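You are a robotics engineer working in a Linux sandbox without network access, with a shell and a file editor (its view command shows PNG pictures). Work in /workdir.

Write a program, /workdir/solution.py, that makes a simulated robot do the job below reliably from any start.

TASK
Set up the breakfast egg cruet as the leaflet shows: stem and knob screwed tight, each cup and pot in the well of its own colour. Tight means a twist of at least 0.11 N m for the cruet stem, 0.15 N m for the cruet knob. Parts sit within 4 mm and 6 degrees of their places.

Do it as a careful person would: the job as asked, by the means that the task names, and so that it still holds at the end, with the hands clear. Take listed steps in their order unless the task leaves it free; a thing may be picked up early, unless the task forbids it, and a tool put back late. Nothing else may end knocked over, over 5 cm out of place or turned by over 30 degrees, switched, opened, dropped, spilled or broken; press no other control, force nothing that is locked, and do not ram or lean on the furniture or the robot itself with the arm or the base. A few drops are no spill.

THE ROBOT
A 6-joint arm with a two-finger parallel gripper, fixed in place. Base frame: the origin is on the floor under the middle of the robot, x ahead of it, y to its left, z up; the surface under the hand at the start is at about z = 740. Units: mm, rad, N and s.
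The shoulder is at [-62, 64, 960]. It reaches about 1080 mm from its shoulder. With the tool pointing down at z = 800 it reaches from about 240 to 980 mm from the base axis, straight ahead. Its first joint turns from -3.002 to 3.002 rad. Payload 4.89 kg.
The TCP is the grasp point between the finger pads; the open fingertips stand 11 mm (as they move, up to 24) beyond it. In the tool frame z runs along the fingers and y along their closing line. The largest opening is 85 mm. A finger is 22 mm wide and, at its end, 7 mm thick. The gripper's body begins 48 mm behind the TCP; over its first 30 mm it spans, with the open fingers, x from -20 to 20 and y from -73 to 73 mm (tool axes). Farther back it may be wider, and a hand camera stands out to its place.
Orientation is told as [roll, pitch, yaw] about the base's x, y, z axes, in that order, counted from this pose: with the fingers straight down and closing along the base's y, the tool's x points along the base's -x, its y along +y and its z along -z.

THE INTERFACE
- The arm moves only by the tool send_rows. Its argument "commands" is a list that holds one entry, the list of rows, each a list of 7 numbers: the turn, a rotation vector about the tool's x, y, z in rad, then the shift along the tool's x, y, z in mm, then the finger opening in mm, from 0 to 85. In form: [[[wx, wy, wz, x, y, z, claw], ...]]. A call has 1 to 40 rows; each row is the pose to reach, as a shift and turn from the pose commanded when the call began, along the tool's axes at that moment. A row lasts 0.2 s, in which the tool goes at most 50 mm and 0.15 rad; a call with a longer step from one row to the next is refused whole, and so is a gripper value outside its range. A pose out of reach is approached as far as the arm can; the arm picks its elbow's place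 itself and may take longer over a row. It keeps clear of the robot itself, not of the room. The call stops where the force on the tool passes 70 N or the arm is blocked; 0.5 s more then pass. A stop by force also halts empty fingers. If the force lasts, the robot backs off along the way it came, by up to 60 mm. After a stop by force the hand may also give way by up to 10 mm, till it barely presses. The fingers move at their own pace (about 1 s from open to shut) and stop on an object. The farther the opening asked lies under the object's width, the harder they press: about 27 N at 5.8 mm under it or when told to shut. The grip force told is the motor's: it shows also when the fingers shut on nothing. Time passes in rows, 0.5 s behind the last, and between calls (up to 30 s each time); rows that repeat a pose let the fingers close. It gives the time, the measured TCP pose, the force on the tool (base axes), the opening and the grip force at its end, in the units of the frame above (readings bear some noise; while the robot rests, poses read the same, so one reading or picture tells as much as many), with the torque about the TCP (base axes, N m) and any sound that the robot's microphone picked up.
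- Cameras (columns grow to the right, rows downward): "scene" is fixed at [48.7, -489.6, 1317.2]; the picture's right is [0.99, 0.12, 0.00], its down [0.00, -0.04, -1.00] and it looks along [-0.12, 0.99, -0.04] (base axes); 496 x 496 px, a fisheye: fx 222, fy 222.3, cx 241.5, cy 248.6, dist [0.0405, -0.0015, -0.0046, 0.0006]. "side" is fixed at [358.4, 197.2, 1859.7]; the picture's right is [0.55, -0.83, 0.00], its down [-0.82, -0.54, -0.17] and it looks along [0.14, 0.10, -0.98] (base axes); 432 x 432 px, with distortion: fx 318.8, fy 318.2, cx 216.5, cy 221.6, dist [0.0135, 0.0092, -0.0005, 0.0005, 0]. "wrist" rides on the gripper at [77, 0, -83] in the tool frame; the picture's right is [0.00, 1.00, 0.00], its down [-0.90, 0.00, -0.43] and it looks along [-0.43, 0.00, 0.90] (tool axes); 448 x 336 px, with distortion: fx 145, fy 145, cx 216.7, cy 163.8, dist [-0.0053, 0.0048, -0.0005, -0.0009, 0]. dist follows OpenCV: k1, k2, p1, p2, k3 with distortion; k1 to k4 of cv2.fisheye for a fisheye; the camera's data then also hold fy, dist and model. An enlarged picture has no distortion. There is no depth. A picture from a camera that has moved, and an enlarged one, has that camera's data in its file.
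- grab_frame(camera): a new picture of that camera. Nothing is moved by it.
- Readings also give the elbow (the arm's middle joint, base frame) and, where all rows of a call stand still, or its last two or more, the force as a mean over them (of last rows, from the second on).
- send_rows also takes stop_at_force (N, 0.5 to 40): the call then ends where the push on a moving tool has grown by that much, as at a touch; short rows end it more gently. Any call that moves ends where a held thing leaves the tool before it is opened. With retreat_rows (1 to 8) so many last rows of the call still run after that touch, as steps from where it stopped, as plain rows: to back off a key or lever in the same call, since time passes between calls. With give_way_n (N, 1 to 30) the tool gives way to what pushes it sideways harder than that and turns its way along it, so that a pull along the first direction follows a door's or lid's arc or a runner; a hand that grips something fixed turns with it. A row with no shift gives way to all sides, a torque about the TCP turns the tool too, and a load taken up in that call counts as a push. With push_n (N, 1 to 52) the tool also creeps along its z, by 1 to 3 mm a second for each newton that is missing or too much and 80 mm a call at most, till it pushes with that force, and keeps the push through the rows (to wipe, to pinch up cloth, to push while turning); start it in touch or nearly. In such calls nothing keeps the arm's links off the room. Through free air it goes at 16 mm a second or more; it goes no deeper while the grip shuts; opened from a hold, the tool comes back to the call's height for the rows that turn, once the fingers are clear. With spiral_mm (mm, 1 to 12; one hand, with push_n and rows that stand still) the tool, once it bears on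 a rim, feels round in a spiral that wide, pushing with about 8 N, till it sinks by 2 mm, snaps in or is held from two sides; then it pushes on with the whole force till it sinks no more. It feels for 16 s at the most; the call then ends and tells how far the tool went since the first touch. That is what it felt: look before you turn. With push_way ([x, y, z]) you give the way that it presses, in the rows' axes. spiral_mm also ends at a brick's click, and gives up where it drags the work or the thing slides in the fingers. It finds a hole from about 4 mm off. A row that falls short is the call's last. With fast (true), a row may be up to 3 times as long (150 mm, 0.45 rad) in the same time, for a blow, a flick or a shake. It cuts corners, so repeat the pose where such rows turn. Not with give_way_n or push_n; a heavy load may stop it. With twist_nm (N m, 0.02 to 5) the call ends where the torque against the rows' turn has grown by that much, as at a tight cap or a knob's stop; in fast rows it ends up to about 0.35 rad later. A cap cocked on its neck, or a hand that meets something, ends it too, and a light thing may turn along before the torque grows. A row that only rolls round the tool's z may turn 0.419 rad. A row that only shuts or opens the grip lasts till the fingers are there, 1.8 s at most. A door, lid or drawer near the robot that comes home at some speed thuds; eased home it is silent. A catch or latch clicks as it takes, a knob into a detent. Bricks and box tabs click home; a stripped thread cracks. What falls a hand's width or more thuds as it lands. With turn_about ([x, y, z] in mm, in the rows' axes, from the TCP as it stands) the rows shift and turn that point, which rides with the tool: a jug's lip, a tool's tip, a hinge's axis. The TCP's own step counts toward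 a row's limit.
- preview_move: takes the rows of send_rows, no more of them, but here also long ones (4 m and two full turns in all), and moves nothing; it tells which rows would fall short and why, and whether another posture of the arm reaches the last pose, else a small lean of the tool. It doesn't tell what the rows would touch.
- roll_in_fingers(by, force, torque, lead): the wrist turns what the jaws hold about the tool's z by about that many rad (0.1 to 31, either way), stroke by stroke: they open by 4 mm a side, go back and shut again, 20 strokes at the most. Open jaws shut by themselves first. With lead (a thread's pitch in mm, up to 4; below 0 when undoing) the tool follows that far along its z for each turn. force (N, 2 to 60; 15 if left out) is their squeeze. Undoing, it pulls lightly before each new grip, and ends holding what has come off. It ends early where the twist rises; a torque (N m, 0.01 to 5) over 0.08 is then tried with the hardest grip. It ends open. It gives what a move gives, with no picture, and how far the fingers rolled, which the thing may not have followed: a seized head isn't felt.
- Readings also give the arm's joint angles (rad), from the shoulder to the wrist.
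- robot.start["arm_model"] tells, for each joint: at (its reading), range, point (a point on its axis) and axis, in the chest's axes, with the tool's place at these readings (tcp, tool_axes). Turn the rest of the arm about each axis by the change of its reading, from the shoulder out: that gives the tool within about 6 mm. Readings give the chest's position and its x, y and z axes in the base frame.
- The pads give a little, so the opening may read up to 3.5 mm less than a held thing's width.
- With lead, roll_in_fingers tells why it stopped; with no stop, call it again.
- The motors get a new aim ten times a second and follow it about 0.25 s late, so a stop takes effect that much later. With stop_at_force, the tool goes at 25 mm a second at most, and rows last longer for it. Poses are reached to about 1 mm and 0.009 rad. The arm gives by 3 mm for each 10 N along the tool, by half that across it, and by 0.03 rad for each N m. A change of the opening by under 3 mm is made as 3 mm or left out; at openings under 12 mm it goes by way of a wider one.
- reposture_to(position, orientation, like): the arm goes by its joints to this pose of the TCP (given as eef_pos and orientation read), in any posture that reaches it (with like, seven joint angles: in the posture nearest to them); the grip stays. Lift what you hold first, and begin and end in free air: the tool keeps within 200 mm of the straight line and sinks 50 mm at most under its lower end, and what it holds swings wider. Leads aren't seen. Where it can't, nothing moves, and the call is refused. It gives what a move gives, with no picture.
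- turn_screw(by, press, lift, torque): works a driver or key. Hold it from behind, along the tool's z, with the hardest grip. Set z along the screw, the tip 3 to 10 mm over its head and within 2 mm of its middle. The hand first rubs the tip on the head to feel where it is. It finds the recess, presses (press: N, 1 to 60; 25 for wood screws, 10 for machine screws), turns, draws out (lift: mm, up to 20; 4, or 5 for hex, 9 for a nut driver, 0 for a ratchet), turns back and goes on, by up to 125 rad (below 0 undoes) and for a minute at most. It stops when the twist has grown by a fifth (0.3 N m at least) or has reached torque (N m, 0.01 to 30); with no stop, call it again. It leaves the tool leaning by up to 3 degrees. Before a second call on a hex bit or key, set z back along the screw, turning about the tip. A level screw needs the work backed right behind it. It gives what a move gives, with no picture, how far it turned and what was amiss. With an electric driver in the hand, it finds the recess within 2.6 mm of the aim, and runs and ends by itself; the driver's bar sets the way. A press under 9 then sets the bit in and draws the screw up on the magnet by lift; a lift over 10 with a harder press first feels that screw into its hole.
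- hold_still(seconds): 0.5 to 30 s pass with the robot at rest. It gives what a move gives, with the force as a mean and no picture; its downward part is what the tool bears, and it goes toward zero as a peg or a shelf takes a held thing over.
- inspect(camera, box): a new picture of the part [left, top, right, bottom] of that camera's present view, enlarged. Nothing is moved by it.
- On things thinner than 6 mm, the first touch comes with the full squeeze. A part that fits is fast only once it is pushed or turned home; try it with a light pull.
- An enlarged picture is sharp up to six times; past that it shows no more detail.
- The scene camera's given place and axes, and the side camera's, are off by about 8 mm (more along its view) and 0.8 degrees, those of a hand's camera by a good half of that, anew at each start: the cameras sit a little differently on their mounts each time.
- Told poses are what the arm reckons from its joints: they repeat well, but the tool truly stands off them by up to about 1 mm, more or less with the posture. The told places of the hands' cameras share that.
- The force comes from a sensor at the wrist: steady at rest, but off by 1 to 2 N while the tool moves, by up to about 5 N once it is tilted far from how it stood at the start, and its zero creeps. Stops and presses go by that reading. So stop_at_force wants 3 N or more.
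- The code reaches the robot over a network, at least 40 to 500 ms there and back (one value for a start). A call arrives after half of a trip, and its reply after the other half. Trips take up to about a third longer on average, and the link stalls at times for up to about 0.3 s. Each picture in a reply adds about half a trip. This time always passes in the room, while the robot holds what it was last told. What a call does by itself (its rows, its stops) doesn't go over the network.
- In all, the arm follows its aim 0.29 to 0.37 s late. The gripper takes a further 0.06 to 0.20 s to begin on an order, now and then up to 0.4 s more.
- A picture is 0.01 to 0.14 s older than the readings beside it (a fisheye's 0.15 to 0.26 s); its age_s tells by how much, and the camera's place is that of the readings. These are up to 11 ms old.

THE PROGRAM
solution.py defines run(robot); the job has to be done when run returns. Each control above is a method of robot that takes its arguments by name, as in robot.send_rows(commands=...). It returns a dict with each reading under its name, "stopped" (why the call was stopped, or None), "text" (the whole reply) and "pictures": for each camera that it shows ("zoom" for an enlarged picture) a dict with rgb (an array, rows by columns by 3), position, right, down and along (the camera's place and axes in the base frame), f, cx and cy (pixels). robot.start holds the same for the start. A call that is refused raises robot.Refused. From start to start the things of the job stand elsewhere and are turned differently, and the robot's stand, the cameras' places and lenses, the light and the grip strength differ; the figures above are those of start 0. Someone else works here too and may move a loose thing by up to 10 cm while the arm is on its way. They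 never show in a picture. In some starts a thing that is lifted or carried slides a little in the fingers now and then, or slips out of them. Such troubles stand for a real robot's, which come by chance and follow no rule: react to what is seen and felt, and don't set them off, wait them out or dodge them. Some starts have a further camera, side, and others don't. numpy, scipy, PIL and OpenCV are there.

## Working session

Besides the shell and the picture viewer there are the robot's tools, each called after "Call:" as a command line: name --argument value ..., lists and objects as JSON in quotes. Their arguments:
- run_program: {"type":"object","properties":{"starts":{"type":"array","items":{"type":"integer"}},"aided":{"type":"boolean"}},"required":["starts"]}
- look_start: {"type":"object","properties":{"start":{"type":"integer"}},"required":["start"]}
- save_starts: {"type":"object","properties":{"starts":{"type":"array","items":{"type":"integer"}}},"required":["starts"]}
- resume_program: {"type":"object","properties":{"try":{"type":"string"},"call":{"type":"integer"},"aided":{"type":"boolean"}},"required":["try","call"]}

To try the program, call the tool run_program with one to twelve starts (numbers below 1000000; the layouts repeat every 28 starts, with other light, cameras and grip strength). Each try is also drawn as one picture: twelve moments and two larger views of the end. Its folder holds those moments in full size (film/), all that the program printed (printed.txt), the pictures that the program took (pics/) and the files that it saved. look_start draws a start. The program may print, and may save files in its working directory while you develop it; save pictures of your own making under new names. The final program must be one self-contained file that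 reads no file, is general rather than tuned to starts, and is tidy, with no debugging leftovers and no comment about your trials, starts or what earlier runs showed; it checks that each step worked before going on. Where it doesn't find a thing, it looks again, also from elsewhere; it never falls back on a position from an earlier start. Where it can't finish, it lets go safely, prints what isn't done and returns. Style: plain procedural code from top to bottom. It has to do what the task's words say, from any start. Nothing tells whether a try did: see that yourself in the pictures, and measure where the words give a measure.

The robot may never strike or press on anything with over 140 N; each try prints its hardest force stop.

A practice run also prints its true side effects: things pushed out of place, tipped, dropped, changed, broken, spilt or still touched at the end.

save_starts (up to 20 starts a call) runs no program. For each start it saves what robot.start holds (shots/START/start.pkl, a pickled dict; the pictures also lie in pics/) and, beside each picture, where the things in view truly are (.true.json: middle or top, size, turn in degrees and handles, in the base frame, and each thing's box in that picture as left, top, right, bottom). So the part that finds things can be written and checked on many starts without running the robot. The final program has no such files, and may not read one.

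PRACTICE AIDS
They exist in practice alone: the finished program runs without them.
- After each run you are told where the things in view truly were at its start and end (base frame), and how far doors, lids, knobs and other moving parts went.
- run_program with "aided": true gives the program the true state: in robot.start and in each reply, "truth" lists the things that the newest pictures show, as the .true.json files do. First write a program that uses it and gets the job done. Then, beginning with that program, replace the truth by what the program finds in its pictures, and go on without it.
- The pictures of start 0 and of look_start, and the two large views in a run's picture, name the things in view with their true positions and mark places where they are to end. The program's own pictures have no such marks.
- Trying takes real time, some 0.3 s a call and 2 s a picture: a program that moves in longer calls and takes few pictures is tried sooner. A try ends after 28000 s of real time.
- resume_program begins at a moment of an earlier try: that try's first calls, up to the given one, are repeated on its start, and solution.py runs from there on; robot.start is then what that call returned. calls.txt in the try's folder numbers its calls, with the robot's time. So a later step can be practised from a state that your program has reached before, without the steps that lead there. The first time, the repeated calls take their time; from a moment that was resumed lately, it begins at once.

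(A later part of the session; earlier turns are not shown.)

```bash
cd /workdir && ls && ls runs | tail -8 && cat lg.sh && cat build.py && cat edit.py && cat src/a_head.py && cat dev_exp.py
```

```text
__pycache__
build.py
c0.npy
calib_dev.py
dev_drop.py
dev_exp.py
dev_inject.py
dev_preview.py
dev_survey.py
dev_twist.py
devlib.py
devtail.py
dv.py
edit.py
eggs.py
ev.py
lg.sh
mock.py
pics
rect.py
runs
score.py
sheet.py
shots
slides.py
solution.py
src
src_014
src_018
src_020
start0
t1.py
t10.py
t11.py
t12.py
t13.py
t14.py
t15.py
t16.py
t17.py
t18.py
t19.py
t2.py
t20.py
t21.py
t22.py
t23.py
t24.py
t3.py
t4.py
t5.py
t6.py
t7.py
t8.py
t9.py
truth.py
v
vw.py
vw2.py
020_start77
020_start79
020_start80
021_start60
022_start60
022_start69
022_start72
022_start75
#!/bin/bash
# lg.sh run [from-call to-call]
grep -v " best \| things \|as was asked" runs/$1/log.txt | awk -v a=${2:-0} -v b=${3:-9999} '{c=substr($1,2)+0; if (c>=a && c<=b || $1!~/^c[0-9]/) print}' | sed 's/  */ /g; s/\[ /[/g; s/ \]/]/g; s/; the commanded pose.*//; s/| true-seen/|/; s/\.\]/]/g; s/\. / /g; s/-0\b\([] ]\)/0\1/g' | cut -c1-230
import glob,sys,re
src=''.join(open(f).read() for f in sorted(glob.glob('/workdir/src/*.py')))
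if sys.argv[1:2]==['final']:
    src=''.join(l for l in src.splitlines(True) if not l.lstrip().startswith('note('))
else:
    src+=open('/workdir/devtail.py').read()
    for f in sys.argv[1:]: src+=open(f).read()
compile(src,'solution.py','exec')
open('/workdir/solution.py','w').write(src)
print(len(src.splitlines()),'lines')
def sub(f,*pairs):
    f='/workdir/src/'+{'a':'a_head','b':'b_vision','c':'c_arm','d':'d_scene','e':'e_task'}[f]+'.py'
    s=open(f).read()
    for a,b in pairs:
        assert s.count(a)==1,(a,s.count(a))
        s=s.replace(a,b)
    open(f,'w').write(s)
def redo(f,name,text):
    """replaces a whole function"""
    import re
    f='/workdir/src/'+{'a':'a_head','b':'b_vision','c':'c_arm','d':'d_scene','e':'e_task'}[f]+'.py'
    s=open(f).read()
    m=re.search(r'^def '+name+r'\(.*?(?=^\S|\Z)',s,re.S|re.M); assert m,name
    tail=m.group(0)[len(m.group(0).rstrip('\n')):]
    s=s[:m.start()]+(text.strip('\n')+tail if text else '')+s[m.end():]
    open(f,'w').write(s)
"""Sets up the egg cruet in the leaflet's order: stem, spoon ring, knob, cups, pots, eggs, spoons.

All seeing is done with the hand camera, which is first calibrated on the base's painted wells.
Things are found by fitting their outlines to the edges in pictures. Units: mm, rad, N.
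"""
from functools import lru_cache
from itertools import permutations, product

import cv2
import numpy as np
from scipy.optimize import least_squares
from scipy.spatial.transform import Rotation

TABLE = 740.0
UP = np.array([0.0, 0.0, 1.0])
LEVEL = np.eye(3)
SHOULDER = np.array([60.0, 0.0, 960.0])

# Sizes of the cruet. A profile lists (radius, height) from a part's foot to its top.
DECK = 18.0
WELL_FLOOR = 10.0
CUP_WELLS = [(58, -50), (58, 50), (-58, 50), (-58, -50)]
POT_WELLS = [(-116, 0), (116, 0)]
RING_HOLES = [(34, 0), (0, 34), (-34, 0), (0, -34)]
RACK_HOLES = [(-81, 0), (-27, 0), (27, 0), (81, 0)]
PROFILES = {
    "stem": [(0, 0), (14, 0), (14, 4.5), (8, 13.5), (6.8, 60), (11, 64), (11, 90), (3, 90), (3, 119.5), (0, 119.5)],
    "ring": [(0, 0), (43, 0), (43, 7.5), (12, 7.5), (12, 19.5), (0, 19.5)],
    "knob": [(0, 0), (9.2, 0), (8, 8), (13, 12), (13, 24), (12, 26), (6, 30), (0, 30)],
    "cup": [(0, 0), (17, 0), (17, 8), (11, 14), (11, 16), (19, 23), (23.5, 30), (25, 36), (25, 46), (0, 46)],
    "pot": [(0, 0), (16, 0), (16, 53.6), (9, 60), (0, 60)],
    "egg": [(0, 0), (7, 0), (13, 4), (18, 10), (20.7, 17), (21.5, 24), (20.5, 32), (17.5, 41), (13, 49),
            (7, 54), (0, 55.5)],
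    "spoon": [(0, 0), (3.5, 0), (3.5, 70), (6.5, 70), (6.5, 80.5), (3, 86), (0, 86)],
}
# Where a part shows its own colour: between two heights, at a share of its radius.
SKINS = {"stem": (10, 85, 0.5), "ring": (6, 7, 0.8), "knob": (14, 26, 0.7), "cup": (36, 45, 0.5),
         "pot": (5, 30, 0.9), "egg": (18, 42, 0.7), "spoon": (5, 65, 0.5)}
# The tilt (rad) of a part that has fallen over; the ring can only lean on something.
FALLEN = {"stem": 1.6, "ring": 0.37, "knob": 1.57, "cup": 1.31, "pot": 1.57, "egg": 1.68, "spoon": 1.52}
# A colour is (brightness against the picture, red against green, blue against green); see colour_at.
COLOURS = {"red": (-0.35, 0.76, -0.16), "yellow": (-0.2, 0.13, -0.85), "green": (-0.3, -0.45, -0.46),
           "blue": (-0.27, -0.53, 0.42), "white": (0.08, 0.01, -0.04), "black": (-0.42, -0.12, 0.1),
           "steel": (-0.1, 0.0, 0.0), "wood": (-0.15, 0.33, -0.51), "shell": (0.05, 0.24, -0.32)}
# The parts in the leaflet's order.
PARTS = [("stem", "steel"), ("ring", "wood"), ("knob", "white"), ("cup", "red"), ("cup", "yellow"), ("cup", "green"),
         ("cup", "blue"), ("pot", "white"), ("pot", "black")] + [("egg", "shell")] * 4 + [("spoon", "steel")] * 4
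# How a part is held: at this height over its foot, where it has this width. A fallen spoon is held by its handle.
GRIPS = {"stem": (69, 22), "ring": (15, 24), "knob": (13, 26), "cup": (31, 50), "pot": (33, 32), "egg": (20, 42),
         "spoon": (99, 5), "handle": (52, 7)}
# Heights over a part's final place: where it enters its seat, and where it is let go or screwing begins.
# A spoon slides the last bit by itself, since the knob leaves the fingers no room to open farther down.
SEATS = {"stem": (12, 4), "ring": (30, 0), "knob": (10, 6.6), "cup": (8, 0), "pot": (8, 0), "egg": (12, 4),
         "spoon": (70, 8), "handle": (70, 38)}
# A carried part stops this far over where it enters its seat, since it may have slid down in the fingers.
HOVER = 30
# A part counts as seen in its seat when this share of its outline lies on edges, and as upright within this tilt.
CLEARLY = {"stem": 0.45, "ring": 0.45, "knob": 0.45, "cup": 0.45, "pot": 0.45, "egg": 0.7, "spoon": 0.33}
UPRIGHT = 0.095
# A part that the hand holds with more lean than this (rad) is first stood down and taken afresh.
MOST_LEAN = {"stem": 0.03, "knob": 0.03, "ring": 0.6}
# The threaded parts, and the twist (N m) that they are given: well over what the task asks for.
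THREADED = ("stem", "knob")
TWIST = 0.26
# The hand's leans and yaws that are tried. A part that is not round fits its seat at every so many of these yaws.
LEANS = np.radians(sorted(range(-52, 53, 4), key=abs))
YAWS = 48
YAW_STEPS = {"ring": YAWS // 4, "spoon": YAWS}
# Furniture as blocks: (middle along its x, half length, half width, margin, height). A wall stands behind the leaflet.
BLOCKS = {
    "base": [(0, 99, 39, 46, DECK), (0, 0, 0, 3, 30)],
    "tray": [(0, 54, 54, 16, 18)],
    "rack": [(0, 105, 16, 0, 84), (-103, 2, 30, 0, 84), (103, 2, 30, 0, 84), (0, 105, 30, 0, 6)],
    "leaflet": [(95 + 9.1 * k, 95 - 9.1 * k, 212, 0, 33 * (k + 1)) for k in range(8)] + [(290, 100, 2000, 0, 2000)],
}
# The attempts that a part is given.
TRIES = 10


class Record:
    """A bag of named values."""

    def __init__(self, **values):
        vars(self).update(values)


class Stuck(Exception):
    """A step that could not be done."""


def _spiral(job, tag, pose):
    r = job.robot.send_rows(commands=[[[0.0] * 7] * 2], push_n=4, spiral_mm=4)
    read(job, r)
    note("SPIRAL", tag, job.pose - pose, job.force, job.stopped, r["text"].split("chest axes")[-1][55:])


def _probe(job, part, offsets):
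    assert pick(job, part)
    pose = plan_seating(job, part, False)
    for off in offsets:
        travel(job, shifted(pose, (part.entry + HOVER) * UP))
        check_hold(job)
        check_berth(job, part)
        pose = plan_seating(job, part, True)
        aim = shifted(pose, np.r_[off, 0])
        h = lower(job, aim, part)
        note("lowered", title(part), off, h, job.pose - pose, job.force, job.aim.place - job.pose[:3])
        _spiral(job, title(part), pose)
        if off is not offsets[-1]:
            follow(job, line(job.pose, shifted(job.pose, 30 * UP), 10.0))
    follow(job, [shifted(job.pose, 1.2 * UP)] * 2)
    note("unloaded", job.force, job.pose - pose)
    note("screwed", screw(job, part))
    count_seated(job, part)


def assemble(job):
    egg = job.parts[9]
    grip = approach(job, egg)
    follow(job, line(job.pose, backed(grip, 45)))
    feel(job, grip, 5.0)
    for opening in (43, 42, 41, 40, 39, 38, 37, 41, 40):
        set_opening(job, opening)
        a = (job.gap, job.squeeze)
        read(job, job.robot.hold_still(seconds=1.0))
        note("SQUEEZE", opening, a, job.gap, job.squeeze)
        set_opening(job, 55)
    withdraw(job)
    offsets = [(0, 0), (1, 0), (-1, 0), (0, 1), (0, -1), (1.5, 1.0), (-2.0, 1.5), (0.5, -3.0)]
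    _probe(job, job.parts[0], offsets)
    install(job, job.parts[1])
    _probe(job, job.parts[2], offsets)
```

```bash
cd /workdir && cat src/c_arm.py
```

```text
# ---------------------------------------------------------------- the arm's shape and reach
# A pose is (x, y, z, yaw, lean): the closing line stays level, the fingers lean towards heading(yaw).
# The yaw is not wrapped, so that it tells how far the wrist is wound.

def tool_axes(poses):
    ahead, sin, cos = heading(poses[..., 3]), np.sin(poses[..., 4:]), np.cos(poses[..., 4:])
    return np.stack([-cos * ahead - sin * UP, np.cross(UP, ahead), sin * ahead - cos * UP], -1)


def shifted(poses, shift):
    return np.concatenate([poses[..., :3] + shift, poses[..., 3:]], -1)


def backed(poses, distance):
    """The poses drawn back, halfway between upward and along the fingers."""
    return shifted(poses, distance * unit(UP - tool_axes(poses)[..., 2]))


def fingertip(gap):
    """How far the fingertips stand beyond the TCP."""
    return np.interp(gap, [0, 32, 43, 50, 65, 85], [24.5, 23.8, 22.7, 21.5, 18, 11])


def posture(poses):
    """Whether the arm can take the poses, how far its wrist is wound, and points along its links."""
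    axes = tool_axes(poses)
    hand = poses[..., :3] - 242 * axes[..., 2]
    swing = bearing(hand - SHOULDER) - np.arcsin(np.minimum(1, 134 / span(hand, SHOULDER)))
    left = heading(swing + np.pi / 2)
    link = unit(np.cross(axes[..., 2], left))
    wrist = hand - 100 * link - 127 * left
    ahead, above = ((wrist - SHOULDER) * heading(swing)).sum(-1), wrist[..., 2] - SHOULDER[2]
    stretch = np.hypot(ahead, above)
    nod = np.arctan2(ahead, above) - np.arccos(np.clip((425 ** 2 + stretch ** 2 - 392 ** 2) / (850 * stretch), -1, 1))
    elbow = SHOULDER + 425 * (np.sin(nod)[..., None] * heading(swing) + np.cos(nod)[..., None] * UP) + 7 * left
    rough = swing - poses[..., 3]
    wound = rough + wrap(np.arctan2((link * axes[..., 1]).sum(-1), -(link * axes[..., 0]).sum(-1)) - rough)
    possible = (stretch > 220) & (stretch < 806) & (np.abs(wound) < 3.0)
    possible &= (nod > 0.18 * np.abs(swing) - 0.34) & (span(poses[..., :3], SHOULDER) > 290)
    links = [hand, hand - 100 * link, wrist, 0.75 * wrist + 0.25 * elbow, (wrist + elbow) / 2]
    return Record(possible=possible, wound=wound, links=np.stack(links, -2))


def within_reach(pose, inward=0.0):
    """The nearest possible pose on the line to the shoulder, after a step inward."""
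    steps = np.array(sorted(np.arange(-400, 301, 10), key=abs))[:, None] - inward
    poses = shifted(np.tile(pose, (len(steps), 1)), steps * heading(bearing(pose[:3] - SHOULDER)))
    return poses[posture(poses).possible.argmax()]


def hand_balls(gap):
    """The gripper as balls (x, y, z, radius) in the tool's frame."""
    tip, half = fingertip(gap), gap / 2
    balls = [(0, 0, -78, 31), (0, 0, -110, 40), (0, 0, -150, 40), (0, 0, -195, 40), (-36, 0, -90, 25),
             (84, 0, -96, 22), (55, 0, -110, 12)]
    for x, y in product((-1, 1), (-1, 1)):
        balls += [(7 * x, y * (half + 3.75), tip - depth, 4.5) for depth in (4.5, 13, 23, 34)]
        balls += [(0, y * (half + 8), tip - 22 + 10 * x, 7.5), (9 * x, y * (half + 10), tip - 46, 11),
                  (9 * x, y * (half + 22), tip - 46, 11), (9 * x, y * (half / 2 + 40), tip - 68, 11),
                  (9 * x, y * 58, tip - 90, 12)]
    return np.array(balls, float)


def blocks_of(thing):
    """Upright blocks that hold the thing: (x, y, yaw, half length, half width, margin, top)."""
    if thing.kind in PROFILES:
        lying = np.hypot(*thing.axes[:2, 2])
        corners = PROFILES[thing.kind][1:-1] + [(11, 116)] * (thing.kind == "spoon")
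        corners = [(r, h) for k, (r, h) in enumerate(corners) if lying > 0.2 or all(r > above for above, _ in corners[k + 1:])]
        return [(*on(thing, 0, 0, h)[:2], 0, 0, 0, r, on(thing, 0, 0, h)[2] + r * lying) for r, h in corners]
    return [(*on(thing, x, 0, 0)[:2], bearing(thing.axes[:, 0]), *size, thing.place[2] + top)
            for x, *size, top in BLOCKS[thing.kind]]


def distance_beside(points, x, y, yaw, length, width, margin):
    local = np.abs((points[..., :2] - [x, y]) @ np.array([[np.cos(yaw), -np.sin(yaw)], [np.sin(yaw), np.cos(yaw)]]))
    return np.hypot(np.maximum(local[..., 0] - length, 0), np.maximum(local[..., 1] - width, 0)) - margin


def room_at(places, things):
    """For each place: its level distance from the nearest of the things."""
    return np.min([distance_beside(places, *block) for thing in things for *block, _ in blocks_of(thing)], axis=0)


def clearance(job, poses, gap, spare=(), loaded=False):
    """For each pose: the least distance of arm, hand and load from the table and all things but the spared."""
    balls = hand_balls(gap)
    if loaded and job.held:
        rims = np.vstack([circle([0, 0, h], r, 99)[:, :3] for r, h in PROFILES[job.held.kind][1:-1]])
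        balls = np.vstack([balls, np.c_[job.hold.place + rims @ job.hold.axes.T, np.zeros(len(rims))]])
    centres = poses[:, None, :3] + balls[:, :3] @ tool_axes(poses).transpose(0, 2, 1)
    centres = np.concatenate([centres, posture(poses).links], 1)
    radii = np.r_[balls[:, 3], 55, 55, 55, 45, 45]
    room = centres[..., 2] - TABLE
    for thing in others(job, job.held, *spare):
        for *block, top in blocks_of(thing):
            beside, over = distance_beside(centres, *block), centres[..., 2] - top
            room = np.minimum(room, np.where((beside > 0) & (over > 0), np.hypot(beside, over), np.maximum(beside, over)))
    return (room - radii).min(1)


# ---------------------------------------------------------------- moving

def read(job, reply):
    """Takes over a reply's readings; a held part goes with the hand."""
    job.axes = Rotation.from_euler("xyz", reply["orientation"]).as_matrix() @ np.diag([-1.0, 1.0, -1.0])
    rough = reply["joint angles"][0] - reply["joint angles"][-1]
    yaw = rough + wrap(bearing(job.axes[:, 1]) - np.pi / 2 - rough)
    job.pose = np.r_[reply["eef_pos"], yaw, np.arctan2(job.axes[:, 2] @ heading(yaw), -job.axes[2, 2])]
    job.gap, job.stopped, job.force = reply["finger_gap"], reply["stopped"], np.array(reply["wrist_force"], float)
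    job.squeeze = reply["gripper_force"]
    # Rows count from the commanded pose, the aim. The arm follows that in coarse steps, so small misses correct it slowly.
    shift, twist = job.pose[:3] - job.aim.place, Rotation.from_matrix(job.axes @ job.aim.axes.T).as_rotvec()
    share = 1.0 if np.linalg.norm(shift) > 1.3 or np.linalg.norm(twist) > 0.012 else 0.08
    job.aim = thing_at("aim", job.aim.place + share * shift, turn(share * twist) @ job.aim.axes)
    if job.held:
        job.held.place, job.held.axes = job.pose[:3] + job.axes @ job.hold.place, job.axes @ job.hold.axes


def holding(job):
    """Whether a part is in the fingers; one that has left them counts as lost about where that was."""
    if job.held and job.stopped:
        set_opening(job, 0)
    if job.held and job.gap < 0.8 * GRIPS[job.held.grip][1] - 1.5:
        note("LOST", title(job.held), job.gap, job.pose)
        job.held.lost, job.held = True, None
    return job.held is not None


def follow(job, poses, **options):
    """Sends the hand along the poses with the present opening; False where a call was stopped."""
    for first in range(0, len(poses), 20):
        batch = np.asarray(poses[first:first + 20])
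        shifts = batch[:, :3] - job.aim.place
        rows = np.c_[Rotation.from_matrix(job.aim.axes.T @ tool_axes(batch)).as_rotvec(), shifts @ job.aim.axes,
                     np.full(len(batch), job.opening)]
        reply = job.robot.send_rows(commands=[rows.tolist()], **options)
        short = unit(shifts[-1]) @ (batch[-1, :3] - reply["eef_pos"]) if reply["stopped"] else 0.0
        job.aim = thing_at("aim", batch[-1, :3] - short * unit(shifts[-1]), tool_axes(batch[-1]))
        read(job, reply)
        if job.stopped or np.linalg.norm(job.pose[:3] - batch[-1, :3]) > 15:
            return False
    return True


def line(start, end, step=35.0, swing=False):
    """Poses after the start up to the end: straight, or swinging round the shoulder."""
    def polar(pose):
        return np.r_[span(pose[:3], SHOULDER), bearing(pose[:3] - SHOULDER), pose[2:]]

    count = max(1.15 * np.linalg.norm(end[:3] - start[:3]) / step, 290 * np.linalg.norm(end[3:] - start[3:]) / step)
    shares = np.linspace(0, 1, int(count) + 2)[1:, None]
    if not swing:
        return start + shares * (end - start)
    path = polar(start) + shares * (polar(end) - polar(start))
    return np.c_[(SHOULDER + path[:, :1] * heading(path[:, 1]))[:, :2], path[:, 2:]]


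def settle(job, goal):
    """Takes out what is left between the hand and a pose close by."""
    for _ in range(2):
        if np.abs((goal - job.pose) * [1, 1, 1, 110, 110]).max() > 0.65:
            follow(job, [*line(job.pose, goal), goal])


def raised(pose, height):
    """The pose taken straight up towards the height, as far as the arm can."""
    poses = shifted(np.tile(pose, (15, 1)), np.linspace(0, height - pose[2], 15)[:, None] * UP)
    return poses[np.r_[posture(poses[1:]).possible, False].argmin()]


def route(job, goal):
    """A clear path to the goal: straight if it is near, else up, over and down."""
    tightest = clearance(job, np.array([job.pose, goal]), job.opening, loaded=True).min()
    lowest = TABLE + 85 + (job.pose[2] - job.held.place[2] if job.held else 25)
    ways = [[job.pose, goal]] * bool(np.abs((goal - job.pose) * [1, 1, 0.2, 100, 100]).max() < 30)
    for rise, inward in product((0, 30, 60, 100, 150, 220), (0, 70, 160)):
        height = max(job.pose[2], goal[2], lowest) + rise
        up, down = [[raised(p, height), within_reach(np.r_[p[:2], height, p[3:]], inward)] for p in (job.pose, goal)]
        ways.append([job.pose, *up, *down[::-1], goal])
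    best, wanted = (-np.inf, None), HOVER + 5 if job.held else 18
    for way in ways:
        legs = [(a, b, k == 2) for k, (a, b) in enumerate(zip(way, way[1:])) if k == len(way) - 2 or np.abs(b - a).max() > 1e-3]
        paths = [line(a, b, 12.0, swing) for a, b, swing in legs]
        rooms = np.array([clearance(job, path, job.opening, loaded=True).min() for path in paths])
        slack = (rooms - [wanted if swing else min(18, tightest - 1) for _, _, swing in legs]).min()
        possible = all(posture(path).possible.all() for path, (_, _, swing) in zip(paths, legs) if swing)
        if possible and slack > best[0] and rooms.min() > min(4, tightest - 2):
            best = slack, legs
        if best[0] >= 0:
            break
    if best[1] is None:
        raise Stuck("there is no clear way for the arm")
    return [pose for a, b, swing in best[1] for pose in (*line(a, b, swing=swing), b)] + [goal]


def travel(job, goal):
    """Goes through free air to the goal; gives up early if a held part is lost."""
    for _ in range(4):
        follow(job, route(job, goal))
        bumped = "force" in str(job.stopped)
        if job.held and not holding(job):
            return
        if bumped:
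            follow(job, line(job.pose, raised(job.pose, job.pose[2] + 50)))
            raise Stuck("the hand met something on its way")
        if np.abs((goal - job.pose) * [1, 1, 1, 200, 200]).max() < 8:
            return
    raise Stuck("the arm does not get where it should")


def feel(job, goal, step, force=4.0):
    """Creeps straight to the goal; True where it touches something on the way."""
    return not follow(job, line(job.pose, goal, step), stop_at_force=force)


def set_opening(job, opening):
    job.opening = float(opening)
    read(job, job.robot.send_rows(commands=[[[0.0] * 6 + [job.opening]] * 2]))


# ---------------------------------------------------------------- taking pictures

def lens_of(job, picture):
    """The hand camera of an unenlarged picture, in the tool's frame."""
    view = make_view(job, picture)
    return mount(Record(told_eye=(view.eye - job.pose[:3]) @ job.axes, told_axes=job.axes.T @ view.axes, f=view.f,
                        centre=view.centre), job.correction)


def blank(view, points):
    cv2.fillConvexPoly(view.free, cv2.convexHull(np.clip(project(view, points), -2e4, 2e4).astype(np.int32)), 0)


def make_view(job, picture):
    """A hand camera picture with its camera, and a mask of what the gripper leaves free."""
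    left, _, right = np.linalg.svd(np.column_stack([picture["right"], picture["down"], picture["along"]]))
    view = Record(rgb=picture["rgb"], f=float(picture["f"]), centre=np.array([picture["cx"], picture["cy"]], float),
                  told_eye=np.array(picture["position"], float), told_axes=left @ right)
    mount(view, job.correction)
    view.free = np.zeros(view.rgb.shape[:2], np.uint8)
    view.free[3:-3, 3:-3] = 255
    half, tip = job.gap / 2, fingertip(job.gap)
    blocks = [product((-38, 38), (-45, 45), (-47, -70))]
    for side in (-1, 1):
        blocks.append(product((-12, 12), (side * half, side * (half + 15)), (tip + 1, tip - 40)))
        blocks.append(product((-20, 20), (side * half, side * (half + 50)), (tip - 36, -70)))
    for corners in blocks:
        blank(view, job.pose[:3] + np.array(list(corners), float) @ job.axes.T)
    return view


def look(job, box=(0, 0, 448, 336)):
    return make_view(job, job.robot.inspect(camera="wrist", box=[int(n) for n in box])["pictures"]["zoom"])


def close_up(job, points, margin):
    """An enlarged picture of the points and a margin (mm) round them."""
    view = Record(eye=job.pose[:3] + job.axes @ job.lens.eye, axes=job.axes @ job.lens.axes, f=job.lens.f, centre=job.lens.centre)
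    uv = np.clip(project(view, (np.array(points)[:, None] + margin * np.vstack([LEVEL, -LEVEL])).reshape(-1, 3)), 0, [448, 336])
    half = np.array([4, 3]) * np.clip((np.ptp(uv, axis=0) / [8, 6]).max(), 9.5, 56)
    centre = np.clip((uv.min(0) + uv.max(0)) / 2, half, [448, 336] - half)
    return look(job, np.r_[centre - half, centre + half])
```

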